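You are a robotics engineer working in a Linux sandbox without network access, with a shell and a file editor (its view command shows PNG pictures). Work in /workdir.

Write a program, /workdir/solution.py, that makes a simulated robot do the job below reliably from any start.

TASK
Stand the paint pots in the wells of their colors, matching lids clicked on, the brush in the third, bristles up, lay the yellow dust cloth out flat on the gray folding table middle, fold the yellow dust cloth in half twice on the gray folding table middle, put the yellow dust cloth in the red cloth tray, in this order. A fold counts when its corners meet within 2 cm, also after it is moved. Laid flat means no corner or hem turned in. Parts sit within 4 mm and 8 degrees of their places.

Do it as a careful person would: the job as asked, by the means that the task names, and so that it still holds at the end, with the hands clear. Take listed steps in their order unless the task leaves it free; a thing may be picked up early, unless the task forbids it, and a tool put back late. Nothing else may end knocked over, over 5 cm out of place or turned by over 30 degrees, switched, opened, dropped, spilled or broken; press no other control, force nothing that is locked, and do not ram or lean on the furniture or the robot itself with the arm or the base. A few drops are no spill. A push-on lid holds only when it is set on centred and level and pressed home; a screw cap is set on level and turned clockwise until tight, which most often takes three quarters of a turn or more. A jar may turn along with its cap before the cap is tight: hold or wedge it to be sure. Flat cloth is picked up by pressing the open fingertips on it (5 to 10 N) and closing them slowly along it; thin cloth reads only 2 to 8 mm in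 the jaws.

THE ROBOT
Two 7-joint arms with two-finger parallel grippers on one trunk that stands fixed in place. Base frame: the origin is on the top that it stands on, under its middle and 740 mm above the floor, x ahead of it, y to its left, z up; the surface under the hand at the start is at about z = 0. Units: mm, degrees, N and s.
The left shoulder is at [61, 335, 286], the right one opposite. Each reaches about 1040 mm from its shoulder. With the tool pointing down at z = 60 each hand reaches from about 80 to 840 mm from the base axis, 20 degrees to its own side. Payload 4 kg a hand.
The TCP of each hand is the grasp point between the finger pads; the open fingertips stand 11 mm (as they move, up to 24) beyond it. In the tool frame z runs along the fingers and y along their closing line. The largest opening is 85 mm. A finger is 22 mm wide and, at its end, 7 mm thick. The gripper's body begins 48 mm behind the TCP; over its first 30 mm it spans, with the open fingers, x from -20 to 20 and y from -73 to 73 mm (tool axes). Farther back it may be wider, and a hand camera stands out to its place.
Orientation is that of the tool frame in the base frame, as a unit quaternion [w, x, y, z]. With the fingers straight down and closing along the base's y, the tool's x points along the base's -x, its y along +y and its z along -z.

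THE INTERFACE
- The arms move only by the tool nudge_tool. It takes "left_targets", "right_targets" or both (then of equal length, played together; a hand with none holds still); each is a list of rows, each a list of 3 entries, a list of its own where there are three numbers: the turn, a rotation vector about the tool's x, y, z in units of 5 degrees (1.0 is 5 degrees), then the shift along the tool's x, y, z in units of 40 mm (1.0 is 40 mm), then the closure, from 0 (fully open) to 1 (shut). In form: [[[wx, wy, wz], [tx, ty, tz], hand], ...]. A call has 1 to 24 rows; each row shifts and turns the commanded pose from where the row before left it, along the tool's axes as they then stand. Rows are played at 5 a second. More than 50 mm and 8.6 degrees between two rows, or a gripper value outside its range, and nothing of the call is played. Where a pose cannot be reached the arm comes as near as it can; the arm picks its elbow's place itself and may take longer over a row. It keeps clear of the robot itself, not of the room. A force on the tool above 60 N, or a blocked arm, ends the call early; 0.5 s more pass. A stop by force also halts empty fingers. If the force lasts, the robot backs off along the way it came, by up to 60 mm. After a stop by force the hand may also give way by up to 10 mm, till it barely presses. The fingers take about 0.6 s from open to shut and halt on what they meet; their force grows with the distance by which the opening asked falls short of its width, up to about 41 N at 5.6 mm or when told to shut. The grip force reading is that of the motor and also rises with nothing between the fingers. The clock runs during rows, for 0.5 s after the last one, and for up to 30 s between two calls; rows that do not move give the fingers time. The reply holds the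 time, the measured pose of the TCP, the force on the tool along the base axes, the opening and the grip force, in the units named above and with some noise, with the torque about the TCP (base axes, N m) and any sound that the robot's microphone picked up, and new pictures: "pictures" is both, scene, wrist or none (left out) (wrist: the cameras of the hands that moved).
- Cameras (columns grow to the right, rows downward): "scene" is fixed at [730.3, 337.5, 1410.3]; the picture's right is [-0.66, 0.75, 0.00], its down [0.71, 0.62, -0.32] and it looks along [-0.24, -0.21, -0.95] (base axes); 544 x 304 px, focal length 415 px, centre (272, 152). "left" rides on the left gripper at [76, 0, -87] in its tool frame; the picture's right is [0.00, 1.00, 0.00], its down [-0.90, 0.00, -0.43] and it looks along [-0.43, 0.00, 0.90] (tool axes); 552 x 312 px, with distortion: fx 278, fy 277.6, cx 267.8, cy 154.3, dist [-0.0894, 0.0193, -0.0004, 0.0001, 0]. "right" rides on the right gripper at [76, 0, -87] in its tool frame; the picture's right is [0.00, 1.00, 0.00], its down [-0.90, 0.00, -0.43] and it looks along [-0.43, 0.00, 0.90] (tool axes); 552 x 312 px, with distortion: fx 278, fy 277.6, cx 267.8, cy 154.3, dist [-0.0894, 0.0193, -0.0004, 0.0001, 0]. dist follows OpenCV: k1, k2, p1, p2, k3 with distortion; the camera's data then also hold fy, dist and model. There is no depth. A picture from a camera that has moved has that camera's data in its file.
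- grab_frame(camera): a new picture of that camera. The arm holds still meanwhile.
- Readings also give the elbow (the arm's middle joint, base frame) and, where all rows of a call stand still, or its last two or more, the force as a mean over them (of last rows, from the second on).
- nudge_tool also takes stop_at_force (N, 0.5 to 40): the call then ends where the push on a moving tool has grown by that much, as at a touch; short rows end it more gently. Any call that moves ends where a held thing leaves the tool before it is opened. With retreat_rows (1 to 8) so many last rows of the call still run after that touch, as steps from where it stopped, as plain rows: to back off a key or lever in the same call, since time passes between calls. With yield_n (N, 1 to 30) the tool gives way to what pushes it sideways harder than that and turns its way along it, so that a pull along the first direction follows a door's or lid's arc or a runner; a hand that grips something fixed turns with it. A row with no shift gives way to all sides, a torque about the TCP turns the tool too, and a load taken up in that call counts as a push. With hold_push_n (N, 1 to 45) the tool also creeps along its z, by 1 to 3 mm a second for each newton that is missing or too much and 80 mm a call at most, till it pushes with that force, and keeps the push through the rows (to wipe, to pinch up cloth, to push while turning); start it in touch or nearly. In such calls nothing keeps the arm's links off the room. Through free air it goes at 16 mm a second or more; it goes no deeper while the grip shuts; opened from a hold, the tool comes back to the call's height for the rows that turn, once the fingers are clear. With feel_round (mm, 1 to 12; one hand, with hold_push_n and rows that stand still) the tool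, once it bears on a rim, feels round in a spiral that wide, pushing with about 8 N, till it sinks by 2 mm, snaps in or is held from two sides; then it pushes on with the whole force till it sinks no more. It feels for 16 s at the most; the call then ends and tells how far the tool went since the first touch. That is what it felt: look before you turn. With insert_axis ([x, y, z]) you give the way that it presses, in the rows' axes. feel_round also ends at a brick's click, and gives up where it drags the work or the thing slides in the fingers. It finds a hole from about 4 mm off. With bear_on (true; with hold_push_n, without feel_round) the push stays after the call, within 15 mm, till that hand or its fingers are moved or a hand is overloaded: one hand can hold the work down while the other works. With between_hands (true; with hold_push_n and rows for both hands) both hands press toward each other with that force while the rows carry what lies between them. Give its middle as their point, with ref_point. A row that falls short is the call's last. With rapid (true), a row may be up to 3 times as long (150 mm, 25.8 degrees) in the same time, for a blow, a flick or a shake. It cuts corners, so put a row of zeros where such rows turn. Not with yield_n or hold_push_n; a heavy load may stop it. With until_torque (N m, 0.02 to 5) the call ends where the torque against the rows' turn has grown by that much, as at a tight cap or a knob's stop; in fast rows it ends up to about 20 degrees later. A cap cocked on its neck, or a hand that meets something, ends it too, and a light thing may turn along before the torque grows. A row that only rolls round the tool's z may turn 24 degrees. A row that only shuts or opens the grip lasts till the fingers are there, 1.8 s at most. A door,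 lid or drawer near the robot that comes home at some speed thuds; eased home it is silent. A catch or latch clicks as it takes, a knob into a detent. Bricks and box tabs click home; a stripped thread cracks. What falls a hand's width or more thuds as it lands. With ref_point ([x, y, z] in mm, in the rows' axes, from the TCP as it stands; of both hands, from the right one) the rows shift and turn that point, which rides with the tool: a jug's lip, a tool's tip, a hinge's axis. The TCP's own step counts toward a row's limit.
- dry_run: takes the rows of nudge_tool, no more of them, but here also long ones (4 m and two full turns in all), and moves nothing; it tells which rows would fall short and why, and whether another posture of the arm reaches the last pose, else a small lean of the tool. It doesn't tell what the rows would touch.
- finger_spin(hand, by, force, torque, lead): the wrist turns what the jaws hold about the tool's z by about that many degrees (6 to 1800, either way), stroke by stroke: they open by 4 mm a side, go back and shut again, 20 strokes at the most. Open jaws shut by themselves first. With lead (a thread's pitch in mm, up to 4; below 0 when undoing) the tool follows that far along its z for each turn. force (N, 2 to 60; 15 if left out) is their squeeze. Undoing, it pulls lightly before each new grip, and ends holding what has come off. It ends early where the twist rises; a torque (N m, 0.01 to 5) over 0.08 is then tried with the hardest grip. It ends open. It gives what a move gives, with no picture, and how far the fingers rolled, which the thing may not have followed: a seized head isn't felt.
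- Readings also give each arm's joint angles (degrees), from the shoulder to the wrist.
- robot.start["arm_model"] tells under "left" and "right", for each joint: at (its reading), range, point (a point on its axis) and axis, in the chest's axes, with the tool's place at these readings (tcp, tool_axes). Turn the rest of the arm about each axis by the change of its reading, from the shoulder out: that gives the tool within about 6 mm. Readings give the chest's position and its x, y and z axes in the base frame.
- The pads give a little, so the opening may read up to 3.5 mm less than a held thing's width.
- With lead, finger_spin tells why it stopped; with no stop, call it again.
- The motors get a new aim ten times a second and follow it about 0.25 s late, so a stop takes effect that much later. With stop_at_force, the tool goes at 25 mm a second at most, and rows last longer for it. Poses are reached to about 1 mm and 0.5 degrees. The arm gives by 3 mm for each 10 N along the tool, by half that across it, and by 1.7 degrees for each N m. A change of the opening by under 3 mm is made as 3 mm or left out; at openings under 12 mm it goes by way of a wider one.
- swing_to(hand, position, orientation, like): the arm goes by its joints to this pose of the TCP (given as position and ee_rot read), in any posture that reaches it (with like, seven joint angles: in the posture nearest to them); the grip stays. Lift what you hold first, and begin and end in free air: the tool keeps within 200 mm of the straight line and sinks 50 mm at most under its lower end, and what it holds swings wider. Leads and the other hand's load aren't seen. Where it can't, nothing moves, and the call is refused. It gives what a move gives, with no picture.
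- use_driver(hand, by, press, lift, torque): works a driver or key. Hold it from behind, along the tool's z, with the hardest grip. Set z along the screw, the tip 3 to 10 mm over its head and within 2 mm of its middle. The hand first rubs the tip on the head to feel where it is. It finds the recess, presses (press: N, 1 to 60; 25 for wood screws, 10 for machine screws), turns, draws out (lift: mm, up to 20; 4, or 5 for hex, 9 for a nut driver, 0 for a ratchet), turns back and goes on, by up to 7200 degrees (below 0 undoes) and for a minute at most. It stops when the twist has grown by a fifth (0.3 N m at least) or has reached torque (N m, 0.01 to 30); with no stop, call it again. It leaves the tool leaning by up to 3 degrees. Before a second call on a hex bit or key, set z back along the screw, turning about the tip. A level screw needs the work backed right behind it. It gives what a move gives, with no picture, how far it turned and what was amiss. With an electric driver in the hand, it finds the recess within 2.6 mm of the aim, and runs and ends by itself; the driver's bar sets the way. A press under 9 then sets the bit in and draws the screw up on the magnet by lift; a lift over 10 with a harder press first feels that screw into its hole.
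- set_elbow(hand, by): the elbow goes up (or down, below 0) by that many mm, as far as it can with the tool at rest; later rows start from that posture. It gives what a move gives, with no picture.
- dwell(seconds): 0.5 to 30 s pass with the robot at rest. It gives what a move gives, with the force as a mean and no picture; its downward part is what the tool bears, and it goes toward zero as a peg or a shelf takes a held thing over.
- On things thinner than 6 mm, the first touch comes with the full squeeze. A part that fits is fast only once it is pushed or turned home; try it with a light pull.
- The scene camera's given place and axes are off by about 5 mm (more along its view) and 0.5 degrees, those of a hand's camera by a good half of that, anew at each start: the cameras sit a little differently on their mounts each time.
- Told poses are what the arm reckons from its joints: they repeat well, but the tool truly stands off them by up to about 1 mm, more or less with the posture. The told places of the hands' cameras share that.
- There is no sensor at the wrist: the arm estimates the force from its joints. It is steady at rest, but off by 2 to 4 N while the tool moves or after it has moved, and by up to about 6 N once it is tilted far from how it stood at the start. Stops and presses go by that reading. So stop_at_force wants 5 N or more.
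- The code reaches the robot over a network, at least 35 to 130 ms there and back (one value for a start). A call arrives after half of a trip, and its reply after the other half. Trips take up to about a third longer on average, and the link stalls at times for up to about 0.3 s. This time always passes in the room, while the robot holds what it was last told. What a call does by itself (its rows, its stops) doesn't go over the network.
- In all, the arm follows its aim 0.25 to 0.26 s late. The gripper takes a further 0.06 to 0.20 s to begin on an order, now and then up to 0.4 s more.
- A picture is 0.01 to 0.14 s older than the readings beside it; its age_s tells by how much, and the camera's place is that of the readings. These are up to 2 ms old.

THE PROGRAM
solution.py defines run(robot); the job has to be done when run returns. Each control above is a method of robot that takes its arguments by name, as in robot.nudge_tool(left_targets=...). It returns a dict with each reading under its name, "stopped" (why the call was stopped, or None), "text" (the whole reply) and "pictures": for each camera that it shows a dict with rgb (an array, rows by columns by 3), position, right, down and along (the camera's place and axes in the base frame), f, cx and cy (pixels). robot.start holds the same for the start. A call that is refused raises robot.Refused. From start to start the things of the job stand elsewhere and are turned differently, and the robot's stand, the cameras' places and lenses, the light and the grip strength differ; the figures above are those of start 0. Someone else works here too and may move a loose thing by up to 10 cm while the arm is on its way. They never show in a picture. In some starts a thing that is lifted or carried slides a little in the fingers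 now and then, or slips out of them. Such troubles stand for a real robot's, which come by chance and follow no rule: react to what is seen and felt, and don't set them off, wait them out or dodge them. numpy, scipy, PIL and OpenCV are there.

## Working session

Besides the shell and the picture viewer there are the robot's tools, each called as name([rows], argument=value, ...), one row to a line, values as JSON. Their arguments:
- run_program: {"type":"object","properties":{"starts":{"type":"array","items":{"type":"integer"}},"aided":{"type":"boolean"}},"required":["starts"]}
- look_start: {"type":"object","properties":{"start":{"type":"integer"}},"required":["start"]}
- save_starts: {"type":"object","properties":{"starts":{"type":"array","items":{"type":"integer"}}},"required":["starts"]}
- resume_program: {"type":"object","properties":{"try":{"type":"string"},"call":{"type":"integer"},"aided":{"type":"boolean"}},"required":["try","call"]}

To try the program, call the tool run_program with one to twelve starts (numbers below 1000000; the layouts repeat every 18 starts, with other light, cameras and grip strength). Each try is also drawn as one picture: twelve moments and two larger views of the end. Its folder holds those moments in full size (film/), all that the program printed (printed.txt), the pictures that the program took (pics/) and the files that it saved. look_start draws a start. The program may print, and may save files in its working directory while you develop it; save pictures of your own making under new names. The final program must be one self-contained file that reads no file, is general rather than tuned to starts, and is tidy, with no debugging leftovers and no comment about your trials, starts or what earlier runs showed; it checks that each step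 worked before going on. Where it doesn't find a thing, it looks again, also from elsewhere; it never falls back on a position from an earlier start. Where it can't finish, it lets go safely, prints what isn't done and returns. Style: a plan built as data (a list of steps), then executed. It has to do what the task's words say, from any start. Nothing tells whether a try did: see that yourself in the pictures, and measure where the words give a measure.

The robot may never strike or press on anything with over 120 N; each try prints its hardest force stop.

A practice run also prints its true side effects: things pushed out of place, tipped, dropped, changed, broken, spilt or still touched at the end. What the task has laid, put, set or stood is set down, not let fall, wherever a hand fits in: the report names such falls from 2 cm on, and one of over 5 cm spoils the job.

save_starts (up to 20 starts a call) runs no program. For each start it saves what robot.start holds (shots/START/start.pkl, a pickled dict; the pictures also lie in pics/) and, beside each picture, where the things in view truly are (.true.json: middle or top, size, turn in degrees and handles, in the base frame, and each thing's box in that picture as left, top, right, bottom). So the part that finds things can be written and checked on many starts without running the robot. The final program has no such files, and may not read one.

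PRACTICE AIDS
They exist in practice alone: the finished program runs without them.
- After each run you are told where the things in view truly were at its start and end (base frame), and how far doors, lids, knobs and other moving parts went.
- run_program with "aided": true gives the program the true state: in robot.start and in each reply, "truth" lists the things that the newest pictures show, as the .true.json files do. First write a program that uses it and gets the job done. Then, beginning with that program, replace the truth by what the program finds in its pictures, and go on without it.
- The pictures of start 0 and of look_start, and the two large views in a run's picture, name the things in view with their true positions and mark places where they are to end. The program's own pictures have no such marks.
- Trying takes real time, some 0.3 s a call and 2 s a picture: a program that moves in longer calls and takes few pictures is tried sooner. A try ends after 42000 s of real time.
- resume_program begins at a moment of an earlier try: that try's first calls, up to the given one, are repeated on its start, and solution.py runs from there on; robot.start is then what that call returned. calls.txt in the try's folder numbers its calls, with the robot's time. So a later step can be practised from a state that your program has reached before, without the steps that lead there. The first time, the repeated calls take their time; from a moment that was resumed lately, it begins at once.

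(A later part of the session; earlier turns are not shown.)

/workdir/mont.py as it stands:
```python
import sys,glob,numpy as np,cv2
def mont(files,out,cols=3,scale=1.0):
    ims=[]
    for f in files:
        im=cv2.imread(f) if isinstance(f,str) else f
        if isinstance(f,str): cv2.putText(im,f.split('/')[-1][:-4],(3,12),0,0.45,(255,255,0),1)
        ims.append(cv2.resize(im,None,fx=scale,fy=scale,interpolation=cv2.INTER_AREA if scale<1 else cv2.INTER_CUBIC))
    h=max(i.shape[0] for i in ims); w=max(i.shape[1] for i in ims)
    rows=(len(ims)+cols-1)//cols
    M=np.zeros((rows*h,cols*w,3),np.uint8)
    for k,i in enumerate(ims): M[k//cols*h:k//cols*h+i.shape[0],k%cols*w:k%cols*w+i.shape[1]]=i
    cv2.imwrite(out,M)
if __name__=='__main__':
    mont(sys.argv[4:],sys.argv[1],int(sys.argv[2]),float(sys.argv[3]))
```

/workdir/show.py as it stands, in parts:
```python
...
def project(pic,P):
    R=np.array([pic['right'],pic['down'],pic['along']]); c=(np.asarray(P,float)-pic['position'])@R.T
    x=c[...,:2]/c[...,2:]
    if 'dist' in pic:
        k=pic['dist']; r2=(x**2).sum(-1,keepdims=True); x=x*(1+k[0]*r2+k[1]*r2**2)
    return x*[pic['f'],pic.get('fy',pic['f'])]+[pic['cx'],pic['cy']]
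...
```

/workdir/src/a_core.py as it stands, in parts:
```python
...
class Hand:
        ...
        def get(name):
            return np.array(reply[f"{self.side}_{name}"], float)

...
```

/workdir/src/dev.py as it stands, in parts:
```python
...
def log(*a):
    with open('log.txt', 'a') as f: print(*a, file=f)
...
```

View /workdir/v/a.png

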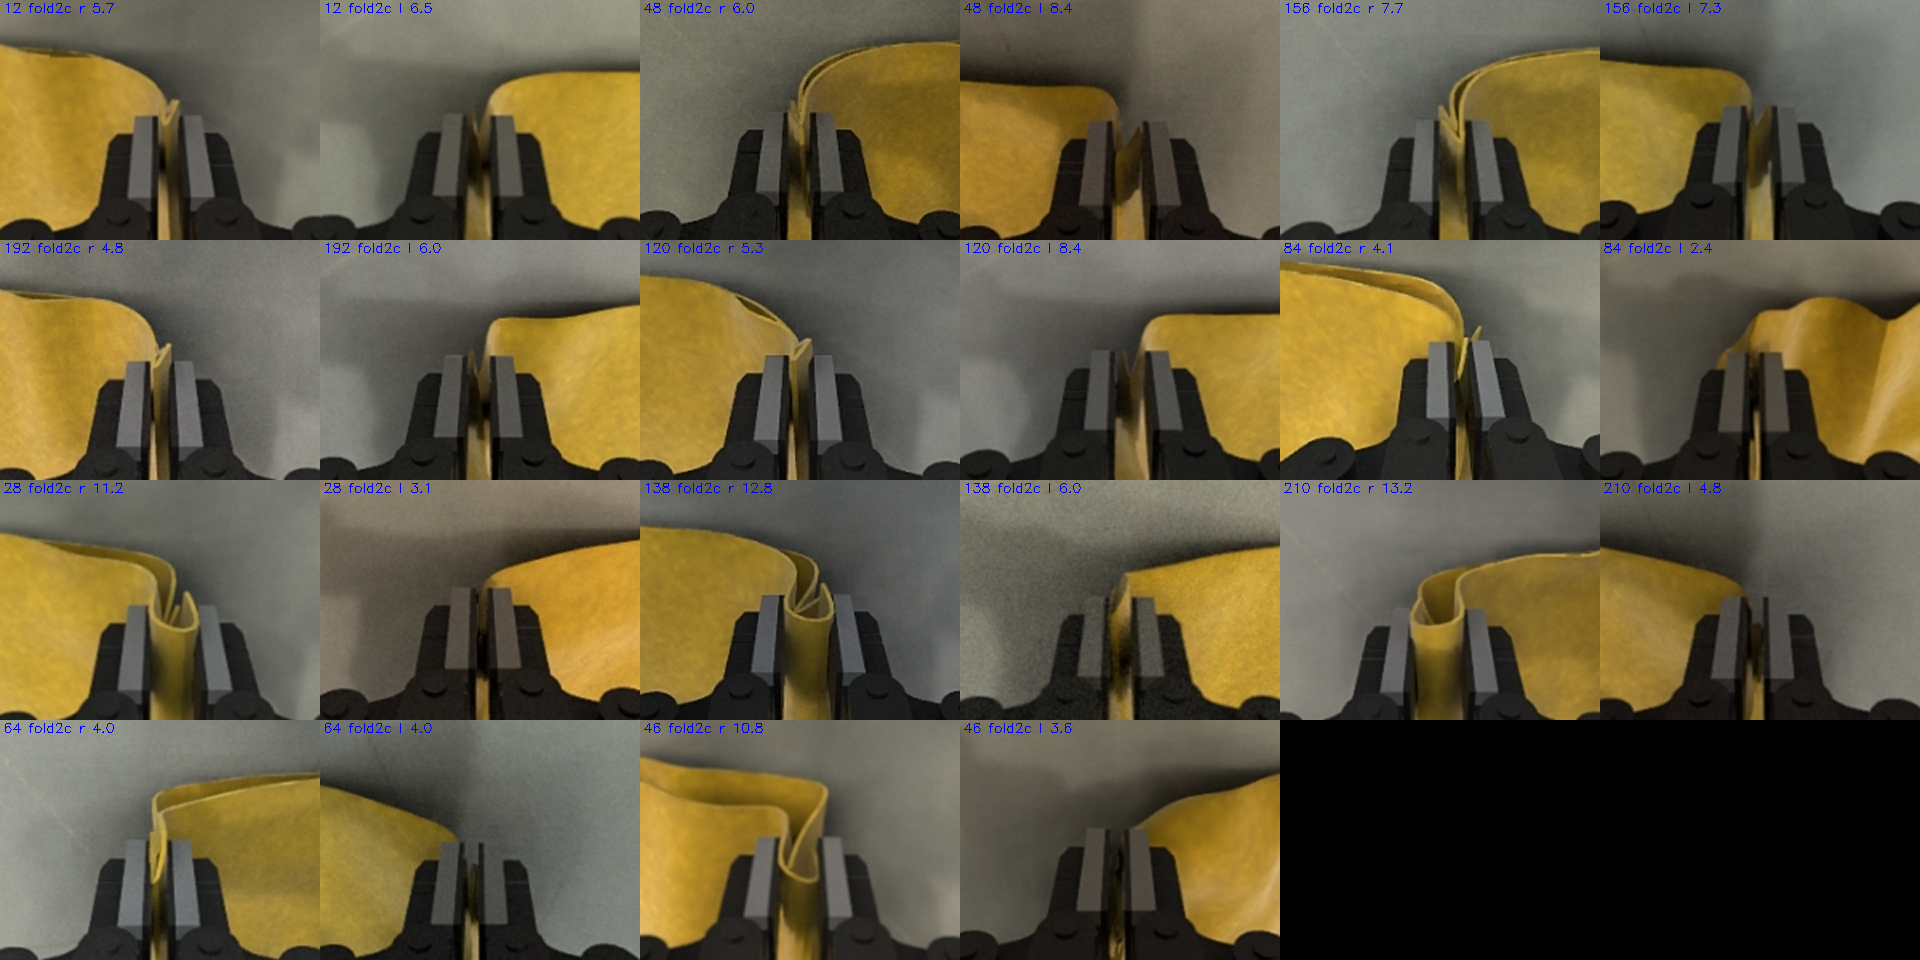

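```bash
cd /workdir; python3 - <<'E'
import pickle,numpy as np
for s in (12,28,48,46,84,64,120,138,156,174,192,210):
    S=pickle.load(open(f'runs/013_start{s}/shots.pkl','rb')); last={}
    for sh in S:
        for n,t in sh['truth'].items():
            if n in ('yellow dust cloth','gray folding table middle') or 'centre' not in t: continue
            c=np.array(t['centre'])
            if n in last and np.linalg.norm(c-last[n][0])>2.5 and not (n in sh['tag'] and sh['tag'].split()[0] in('held','set','left')):
                print(s,n,last[n][0],'->',c,'yaw',last[n][2],t.get('yaw'),'|',last[n][1],'->',sh['tag'])
            last[n]=(c,sh['tag'],t.get('yaw'))
E
grep -h "^TRUE" runs/013_start{12,46,192,174}/log.txt | cut -c1-160 | awk 'NR%2==1' | head -20
```

```text
12 folded orange t-shirt [-236.   88.   29.] -> [-243.   70.    9.] yaw -179.0 179.0 | fold2l -> fold2h
28 folded orange t-shirt [-236.   88.   29.] -> [-243.   70.    9.] yaw -179.0 179.0 | fold2h -> fold2o
46 green paint pot [640. 369.  25.] -> [589. 298.  25.] yaw 179.0 174.0 | hover green paint pot -> near green paint pot
46 folded orange t-shirt [-236.   88.   29.] -> [-243.   70.    9.] yaw -179.0 179.0 | fold2h -> fold2o
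84 cream paint pot [711. 125.  30.] -> [715. 129.  30.] yaw -36.0 -22.0 | held cream pot lid -> set cream pot lid
84 green paint pot [645. 126.  30.] -> [648. 128.  30.] yaw 104.0 104.0 | held cream pot lid -> set cream pot lid
84 green pot lid [645. 126.  54.] -> [648. 128.  54.] yaw 146.0 147.0 | held cream pot lid -> set cream pot lid
84 pot holder [650. 134.  11.] -> [654. 136.  11.] yaw 180.0 -179.0 | held cream pot lid -> set cream pot lid
84 cream paint pot [715. 130.  30.] -> [698. 127.  30.] yaw -22.0 -22.0 | held stubby touch-up brush -> set stubby touch-up brush
84 green paint pot [648. 128.  30.] -> [632. 124.  30.] yaw 104.0 105.0 | held stubby touch-up brush -> set stubby touch-up brush
84 cream pot lid [715. 130.  54.] -> [698. 127.  54.] yaw 8.0 9.0 | held stubby touch-up brush -> set stubby touch-up brush
84 green pot lid [648. 128.  54.] -> [632. 124.  54.] yaw 147.0 148.0 | held stubby touch-up brush -> set stubby touch-up brush
84 pot holder [654. 136.  11.] -> [637. 133.  11.] yaw -179.0 -179.0 | held stubby touch-up brush -> set stubby touch-up brush
64 red cloth tray [ 580. -134.   15.] -> [ 578. -130.   15.] yaw -176.0 -177.0 | trayh -> trayo
120 green paint pot [645. 126.  30.] -> [651. 128.  30.] yaw 105.0 101.0 | held cream paint pot -> set cream paint pot
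120 pot holder [650. 134.  11.] -> [656. 137.  11.] yaw 180.0 176.0 | held cream paint pot -> set cream paint pot
120 cream paint pot [717. 123.  30.] -> [722. 118.  30.] yaw -34.0 -36.0 | held green pot lid -> set green pot lid
120 green paint pot [651. 128.  30.] -> [657. 125.  30.] yaw 101.0 105.0 | held green pot lid -> set green pot lid
120 pot holder [656. 137.  11.] -> [662. 134.  11.] yaw 176.0 174.0 | held green pot lid -> set green pot lid
120 cream paint pot [722. 118.  30.] -> [735. 115.  30.] yaw -36.0 -36.0 | held cream pot lid -> set cream pot lid
120 green paint pot [657. 125.  30.] -> [667. 120.  30.] yaw 104.0 107.0 | held cream pot lid -> set cream pot lid
120 green pot lid [654. 123.  57.] -> [668. 120.  55.] yaw 148.0 155.0 | held cream pot lid -> set cream pot lid
120 pot holder [662. 134.  11.] -> [674. 129.  11.] yaw 174.0 174.0 | held cream pot lid -> set cream pot lid
120 folded orange t-shirt [-236.   88.   29.] -> [-243.   70.    9.] yaw -179.0 179.0 | fold2l -> fold2h
138 cream paint pot [710. 125.  30.] -> [714. 135.  30.] yaw -36.0 -33.0 | held cream pot lid -> set cream pot lid
138 green paint pot [646. 125.  30.] -> [648. 131.  30.] yaw 102.0 104.0 | held cream pot lid -> set cream pot lid
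138 green pot lid [646. 125.  54.] -> [648. 131.  54.] yaw 146.0 147.0 | held cream pot lid -> set cream pot lid
138 pot holder [650. 134.  11.] -> [652. 140.  11.] yaw 180.0 -178.0 | held cream pot lid -> set cream pot lid
138 cream paint pot [714. 135.  30.] -> [710. 142.  30.] yaw -33.0 -35.0 | set cream pot lid -> left cream pot lid
138 green paint pot [648. 131.  30.] -> [644. 138.  30.] yaw 104.0 106.0 | set cream pot lid -> left cream pot lid
138 green pot lid [648. 131.  54.] -> [644. 138.  54.] yaw 147.0 150.0 | set cream pot lid -> left cream pot lid
138 pot holder [652. 140.  11.] -> [648. 147.  11.] yaw -178.0 -176.0 | set cream pot lid -> left cream pot lid
138 folded orange t-shirt [-236.   88.   29.] -> [-243.   70.    9.] yaw -179.0 179.0 | fold2l -> fold2h
156 red cloth tray [587. -51.  15.] -> [583. -48.  15.] yaw -162.0 -161.0 | trayh -> trayo
174 pot holder [650. 134.  11.] -> [685.  70.  11.] yaw -180.0 -170.0 | grip green paint pot -> held green paint pot
174 red cloth tray [587. -51.  15.] -> [595. -86.  15.] yaw -162.0 -170.0 | grip green paint pot -> held green paint pot
174 pot holder [685.  70.  11.] -> [685.  64.  11.] yaw -170.0 -170.0 | held green paint pot -> set green paint pot
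174 red cloth tray [595. -86.  15.] -> [596. -92.  15.] yaw -170.0 -171.0 | held green paint pot -> set green paint pot
192 folded orange t-shirt [-236.   88.   29.] -> [-243.   70.    9.] yaw -179.0 179.0 | fold2l -> fold2h
TRUE {'name': 'green paint pot', 'centre': [645.0, 126.0, 59.0], 'size': [44.0, 44.0, 50.0], 'yaw': 105.0, 'tilt': 1, 'foot_top_z': [34.0, 84.0]}
TRUE {'name': 'cream paint pot', 'centre': [713.0, 127.0, 59.0], 'size': [44.0, 44.0, 50.0], 'yaw': -36.0, 'tilt': 0, 'foot_top_z': [33.0, 84.0]}
TRUE {'name': 'green pot lid', 'centre': [644.0, 126.0, 73.0], 'size': [51.0, 51.0, 13.0], 'yaw': 152.0, 'tilt': 0, 'foot_top_z': [66.0, 79.0]}
TRUE {'name': 'cream pot lid', 'centre': [711.0, 126.0, 73.0], 'size': [51.0, 51.0, 13.0], 'yaw': 10.0, 'tilt': 0, 'foot_top_z': [67.0, 80.0]}
TRUE {'name': 'stubby touch-up brush', 'centre': [586.0, 126.0, 79.0], 'size': [22.0, 22.0, 92.0], 'yaw': -146.0, 'tilt': 1, 'foot_top_z': [33.0, 126.0]}
TRUE {'name': 'green paint pot', 'centre': [589.0, 298.0, 25.0], 'size': [44.0, 44.0, 50.0], 'yaw': 174.0, 'tilt': 0, 'foot_top_z': [0.0, 50.0]}
TRUE {'name': 'cream paint pot', 'centre': [712.0, 126.0, 59.0], 'size': [44.0, 44.0, 50.0], 'yaw': 127.0, 'tilt': 0, 'foot_top_z': [34.0, 84.0]}
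TRUE {'name': 'green pot lid', 'centre': [645.0, 125.0, 72.0], 'size': [51.0, 51.0, 13.0], 'yaw': -151.0, 'tilt': 0, 'foot_top_z': [66.0, 79.0]}
TRUE {'name': 'cream pot lid', 'centre': [712.0, 128.0, 72.0], 'size': [51.0, 51.0, 13.0], 'yaw': -76.0, 'tilt': 0, 'foot_top_z': [66.0, 79.0]}
TRUE {'name': 'stubby touch-up brush', 'centre': [585.0, 125.0, 80.0], 'size': [22.0, 22.0, 92.0], 'yaw': 160.0, 'tilt': 1, 'foot_top_z': [34.0, 126.0]}
TRUE {'name': 'green paint pot', 'centre': [645.0, 126.0, 59.0], 'size': [44.0, 44.0, 50.0], 'yaw': 105.0, 'tilt': 0, 'foot_top_z': [34.0, 84.0]}
TRUE {'name': 'cream paint pot', 'centre': [710.0, 126.0, 55.0], 'size': [44.0, 44.0, 50.0], 'yaw': -34.0, 'tilt': 0, 'foot_top_z': [30.0, 80.0]}
TRUE {'name': 'green pot lid', 'centre': [645.0, 125.0, 74.0], 'size': [51.0, 51.0, 13.0], 'yaw': 152.0, 'tilt': 0, 'foot_top_z': [67.0, 80.0]}
TRUE {'name': 'cream pot lid', 'centre': [712.0, 126.0, 73.0], 'size': [51.0, 51.0, 13.0], 'yaw': 10.0, 'tilt': 0, 'foot_top_z': [66.0, 80.0]}
TRUE {'name': 'stubby touch-up brush', 'centre': [586.0, 126.0, 80.0], 'size': [22.0, 22.0, 92.0], 'yaw': -146.0, 'tilt': 0, 'foot_top_z': [34.0, 126.0]}
TRUE {'name': 'green paint pot', 'centre': [644.0, 125.0, 43.0], 'size': [44.0, 44.0, 50.0], 'yaw': 102.0, 'tilt': 2, 'foot_top_z': [17.0, 69.0]}
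TRUE {'name': 'cream paint pot', 'centre': [712.0, 125.0, 59.0], 'size': [44.0, 44.0, 50.0], 'yaw': -37.0, 'tilt': 0, 'foot_top_z': [34.0, 84.0]}
TRUE {'name': 'green pot lid', 'centre': [644.0, 125.0, 73.0], 'size': [51.0, 51.0, 13.0], 'yaw': 152.0, 'tilt': 0, 'foot_top_z': [67.0, 80.0]}
```

```bash
cd /workdir; python3 - <<'E'
import pickle,numpy as np,cv2
from mont import mont
S=pickle.load(open('runs/013_start12/shots.pkl','rb'))
ims=[]
for sh in S[:41]:
    t=sh['tag']
    if t in('survey','holder') or 'cream' not in t and t.split()[0] in('hover','near','grip','held','left'):
        im=np.clip(sh['pic']['rgb'][...,::-1]*1.0,0,255).astype('u1').copy(); cv2.putText(im,t,(3,14),0,.5,(255,0,0),1); ims.append(cv2.resize(im,None,fx=.85,fy=.85,interpolation=cv2.INTER_AREA))
mont(ims,'v/a.png',4)
E
```

```text
(no output)
```

View /workdir/v/a.png

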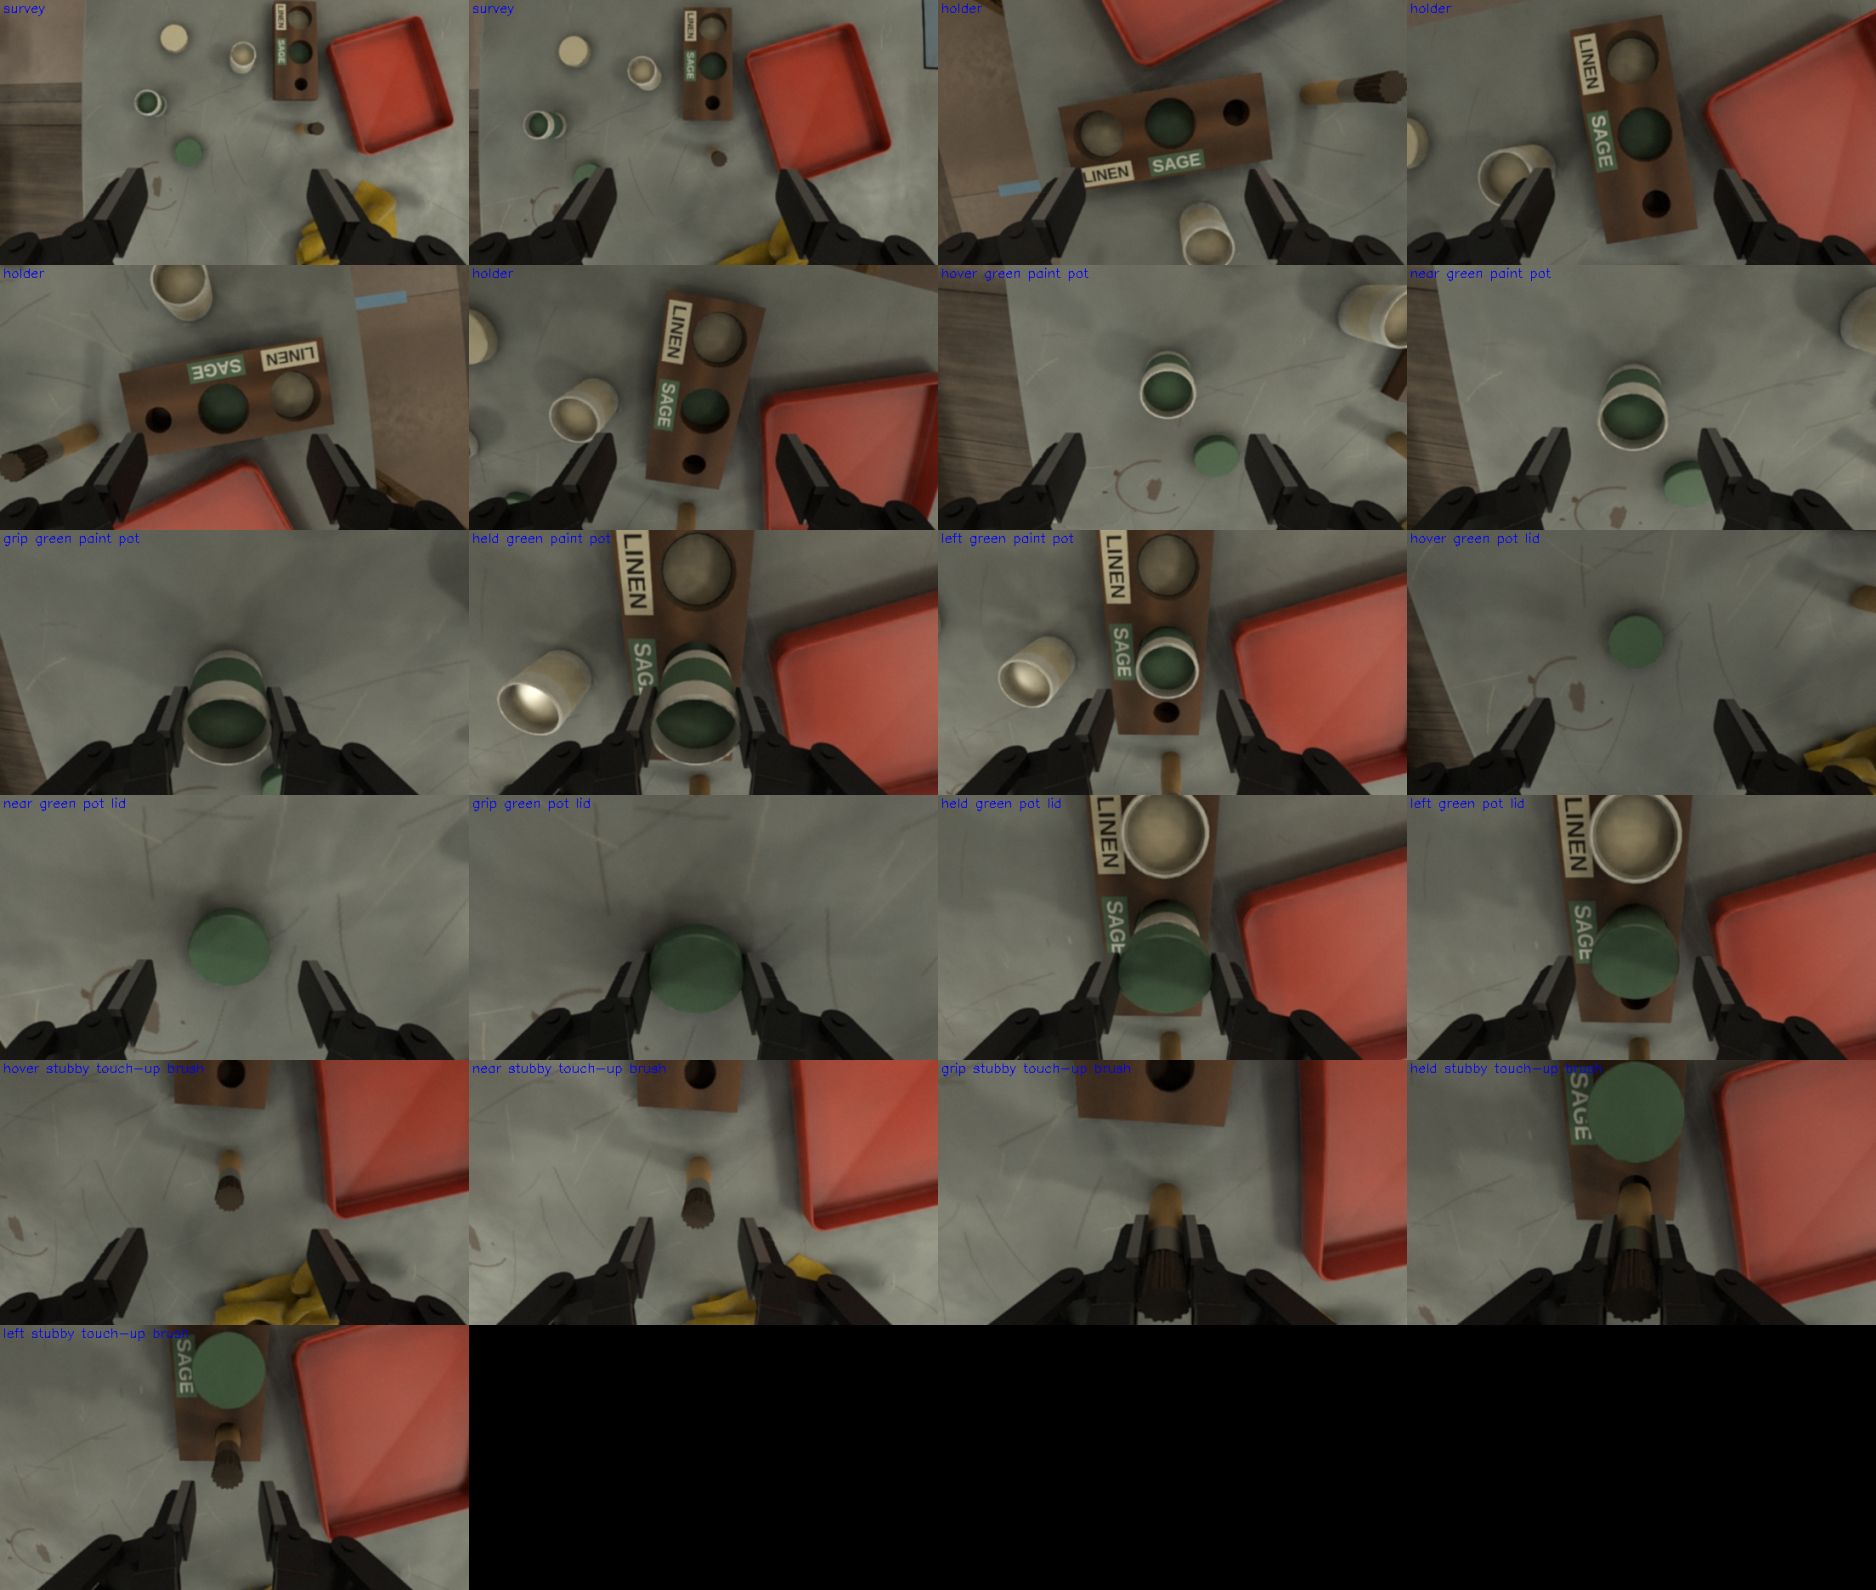

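```bash
cd /workdir
cat mont.py; python3 - <<'E'
import pickle,numpy as np,cv2
from show import project
np.set_printoptions(precision=2,suppress=True,linewidth=200)
rows={}
for s in (12,28,48,46,84,64,120,138,156,174,192,210):
    S=pickle.load(open(f'runs/013_start{s}/shots.pkl','rb'))
    sh=S[0]; im=cv2.GaussianBlur(sh['pic']['rgb'].astype('f4'),(0,0),1); T=sh['truth']
    def col(P,im=im,sh=sh):
        u,v=project(sh['pic'],np.array(P,float)); return im[int(round(v)),int(round(u))] if 0<u<551 and 0<v<311 else np.full(3,np.nan)
    g=np.array([col((x,y,0)) for x in range(420,700,15) for y in range(200,500,15)]); w=np.nanmedian(g,0)
    L=np.log(g/w); print(s,'table',w,'lum spread',np.nanpercentile(L[:,1],[5,95]),'chroma sd',np.nanpercentile(abs(L[:,0]-L[:,1]),80).round(3),np.nanpercentile(abs(L[:,2]-L[:,1]),80).round(3), 'lens',sh['pic']['f'],sh['pic']['cx'],sh['pic']['cy'],sh['pic']['dist'])
    hc=np.array(T['pot holder']['centre'][:2])
    pts={'glid':(*T['green pot lid']['centre'][:2],13),'clid':(*T['cream pot lid']['centre'][:2],13),'gpot':(*T['green paint pot']['centre'][:2],40),'cpot':(*T['cream paint pot']['centre'][:2],40),
     'btop':(*T['stubby touch-up brush']['centre'][:2],92),'bhandle':(*T['stubby touch-up brush']['centre'][:2],15),'holder':(*(hc+(-65,22)),22),'gwell':(*(hc+(-5,-8)),4),'cwell':(*(hc+(61,-8)),4),'tray':(*T['red cloth tray']['centre'][:2],4),'floor':(500,640,0),'cloth':(320,20,20)}
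    for k,P in pts.items():
        c=np.log(col(P)/w); rows.setdefault(k,[]).append((c[1],c[0]-c[1],c[2]-c[1]))
for k,v in rows.items():
    v=np.array(v); print(k.ljust(8),'lum',np.nanmin(v[:,0]).round(2),np.nanmax(v[:,0]).round(2),' r-g',np.nanmin(v[:,1]).round(2),np.nanmax(v[:,1]).round(2),' b-g',np.nanmin(v[:,2]).round(2),np.nanmax(v[:,2]).round(2))
E
```

```text
import sys,glob,numpy as np,cv2
def mont(files,out,cols=3,scale=1.0):
    ims=[]
    for f in files:
        im=cv2.imread(f) if isinstance(f,str) else f
        if isinstance(f,str): cv2.putText(im,f.split('/')[-1][:-4],(3,12),0,0.45,(255,255,0),1)
        ims.append(cv2.resize(im,None,fx=scale,fy=scale,interpolation=cv2.INTER_AREA if scale<1 else cv2.INTER_CUBIC))
    h=max(i.shape[0] for i in ims); w=max(i.shape[1] for i in ims)
    rows=(len(ims)+cols-1)//cols
    M=np.zeros((rows*h,cols*w,3),np.uint8)
    for k,i in enumerate(ims): M[k//cols*h:k//cols*h+i.shape[0],k%cols*w:k%cols*w+i.shape[1]]=i
    cv2.imwrite(out,M)
if __name__=='__main__':
    mont(sys.argv[4:],sys.argv[1],int(sys.argv[2]),float(sys.argv[3]))
12 table [109.43 109.83  97.32] lum spread [-0.27  0.11] chroma sd 0.011 0.012 lens 278.0 267.8 154.3 [-0.09  0.02 -0.    0.    0.  ]
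28 table [107.02  98.66  84.41] lum spread [-0.25  0.09] chroma sd 0.012 0.01 lens 278.0 267.8 154.3 [-0.09  0.02 -0.    0.    0.  ]
48 table [91.02 85.3  72.55] lum spread [-0.26  0.11] chroma sd 0.013 0.014 lens 278.0 267.8 154.3 [-0.09  0.02 -0.    0.    0.  ]
46 table [106.93 102.15  88.62] lum spread [-0.23  0.08] chroma sd 0.01 0.008 lens 278.0 267.8 154.3 [-0.09  0.02 -0.    0.    0.  ]
84 table [84.84 81.03 70.16] lum spread [-0.26  0.14] chroma sd 0.012 0.016 lens 278.0 267.8 154.3 [-0.09  0.02 -0.    0.    0.  ]
64 table [101.41 106.11  99.86] lum spread [-0.14  0.06] chroma sd 0.011 0.01 lens 278.0 267.8 154.3 [-0.09  0.02 -0.    0.    0.  ]
120 table [91.84 91.29 86.41] lum spread [-0.27  0.1 ] chroma sd 0.01 0.013 lens 278.0 267.8 154.3 [-0.09  0.02 -0.    0.    0.  ]
138 table [111.33 109.12  95.96] lum spread [-0.24  0.11] chroma sd 0.017 0.017 lens 278.0 267.8 154.3 [-0.09  0.02 -0.    0.    0.  ]
156 table [101.37 104.89  98.02] lum spread [-0.28  0.12] chroma sd 0.009 0.011 lens 278.0 267.8 154.3 [-0.09  0.02 -0.    0.    0.  ]
174 table [121.6  125.34 116.99] lum spread [-0.23  0.13] chroma sd 0.012 0.011 lens 278.0 267.8 154.3 [-0.09  0.02 -0.    0.    0.  ]
192 table [90.79 90.59 84.35] lum spread [-0.28  0.13] chroma sd 0.013 0.014 lens 278.0 267.8 154.3 [-0.09  0.02 -0.    0.    0.  ]
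210 table [106.1  104.03  95.27] lum spread [-0.24  0.12] chroma sd 0.01 0.013 lens 278.0 267.8 154.3 [-0.09  0.02 -0.    0.    0.  ]
glid     lum -0.17 -0.11  r-g -0.28 -0.25  b-g -0.23 -0.19
clid     lum 0.37 0.44  r-g 0.06 0.08  b-g -0.15 -0.12
gpot     lum -0.49 -0.36  r-g -0.26 -0.23  b-g -0.26 -0.21
cpot     lum 0.16 0.23  r-g 0.08 0.1  b-g -0.17 -0.14
btop     lum -0.8 -0.69  r-g 0.16 0.2  b-g -0.2 -0.15
bhandle  lum -0.43 -0.1  r-g 0.11 0.24  b-g -0.44 -0.18
holder   lum -0.74 -0.66  r-g 0.27 0.32  b-g -0.24 -0.18
gwell    lum -0.83 -0.68  r-g -0.23 -0.17  b-g -0.26 -0.18
cwell    lum -0.29 -0.14  r-g 0.09 0.12  b-g -0.17 -0.14
tray     lum -0.6 -0.45  r-g 0.93 1.04  b-g -0.29 -0.19
floor    lum -0.65 -0.5  r-g 0.12 0.17  b-g -0.12 -0.08
cloth    lum -2.43 -0.68  r-g -0.02 0.1  b-g -0.11 0.13
```

```bash
cd /workdir; python3 - <<'E'
import pickle,numpy as np,cv2
from mont import mont
ims=[]
for s in (28,48,46,84,64,120,138,156,174,192,210,12):
    S=pickle.load(open(f'runs/013_start{s}/shots.pkl','rb'))
    ims.append(S[0]['pic']['rgb'][...,::-1].copy())
mont(ims,'v/a.png',3)
E
```

```text
(no output)
```

View /workdir/v/a.png

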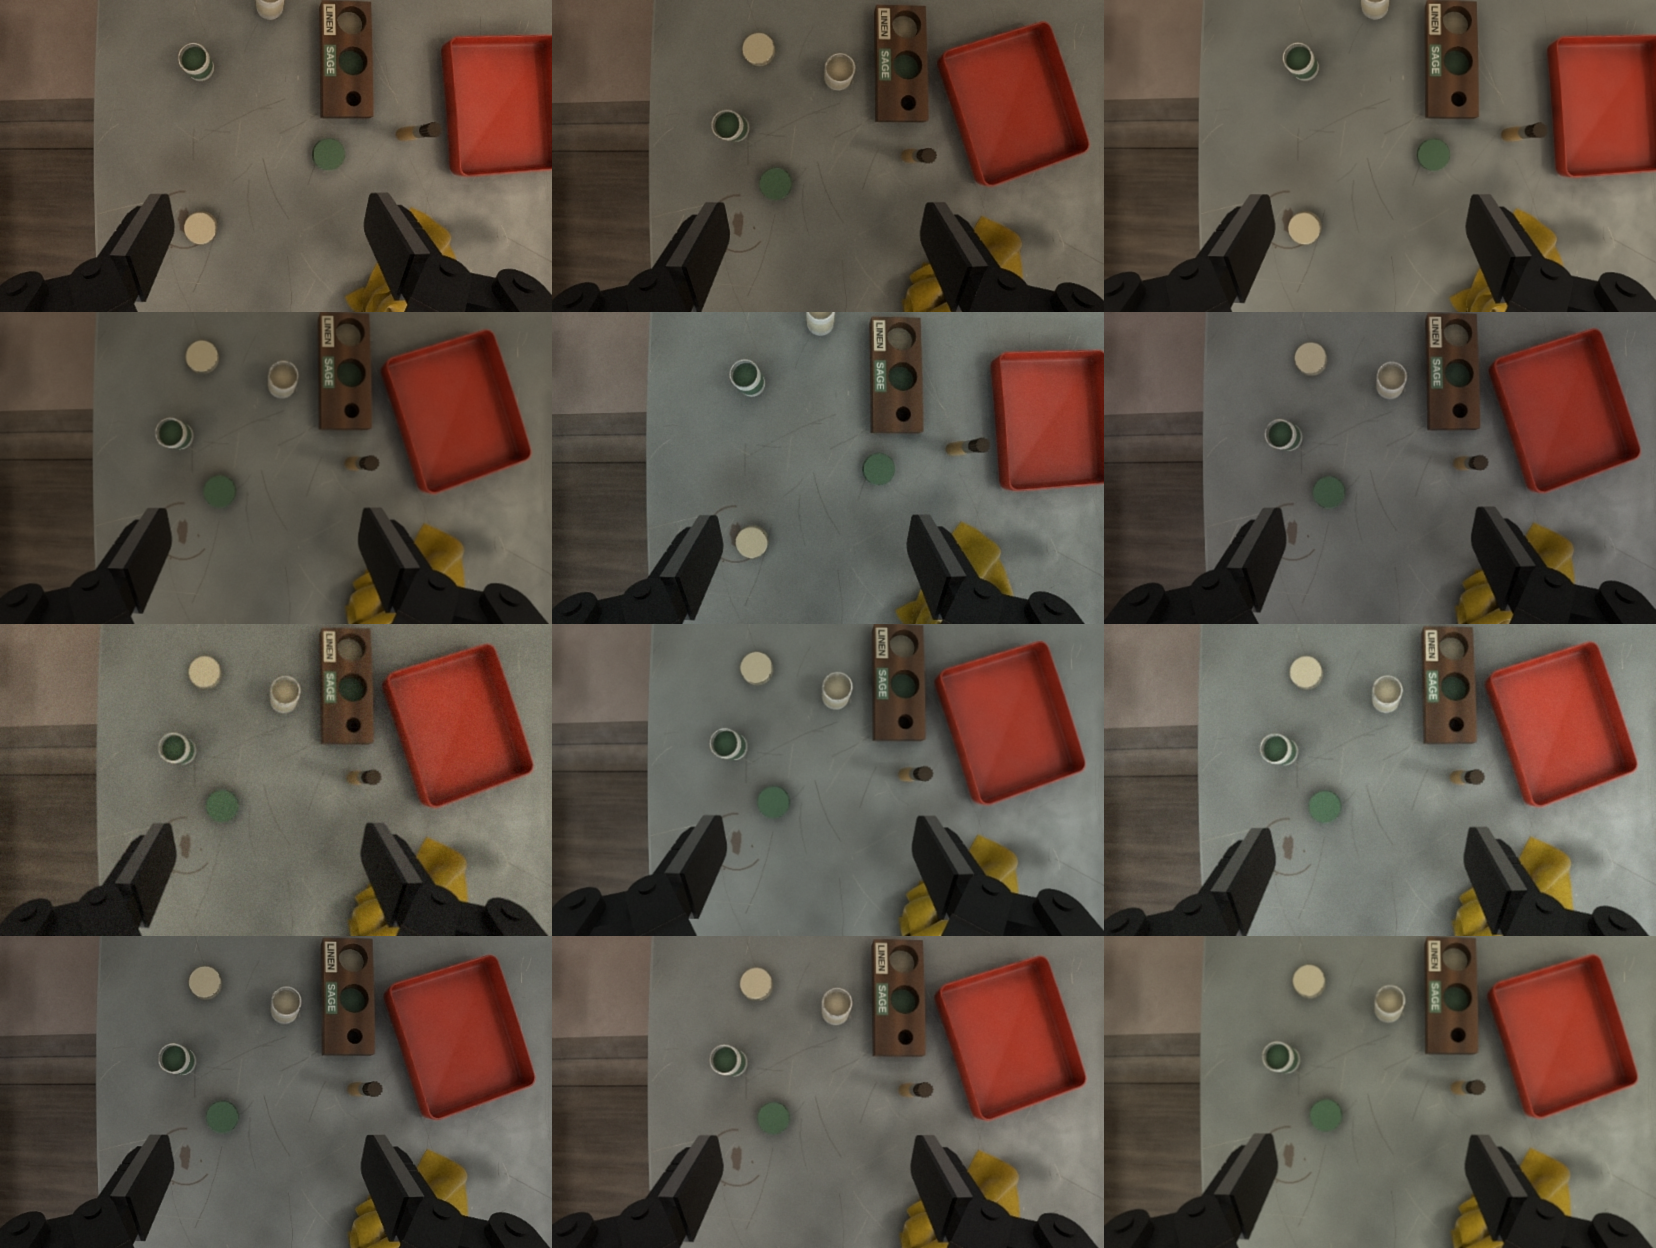

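```bash
cd /workdir; python3 - <<'E'
import pickle,numpy as np,cv2
from mont import mont
ims=[]
for s in (138,192):
    S=pickle.load(open(f'runs/013_start{s}/shots.pkl','rb'))
    for sh in S:
        if sh['tag'].startswith('held'):
            im=np.clip(sh['pic']['rgb'][70:312,190:350,::-1]*1.5,0,255).astype('u1'); ims.append(cv2.resize(im,None,fx=2.4,fy=2.4,interpolation=cv2.INTER_CUBIC))
mont(ims,'v/a.png',5)
E
```

```text
(no output)
```

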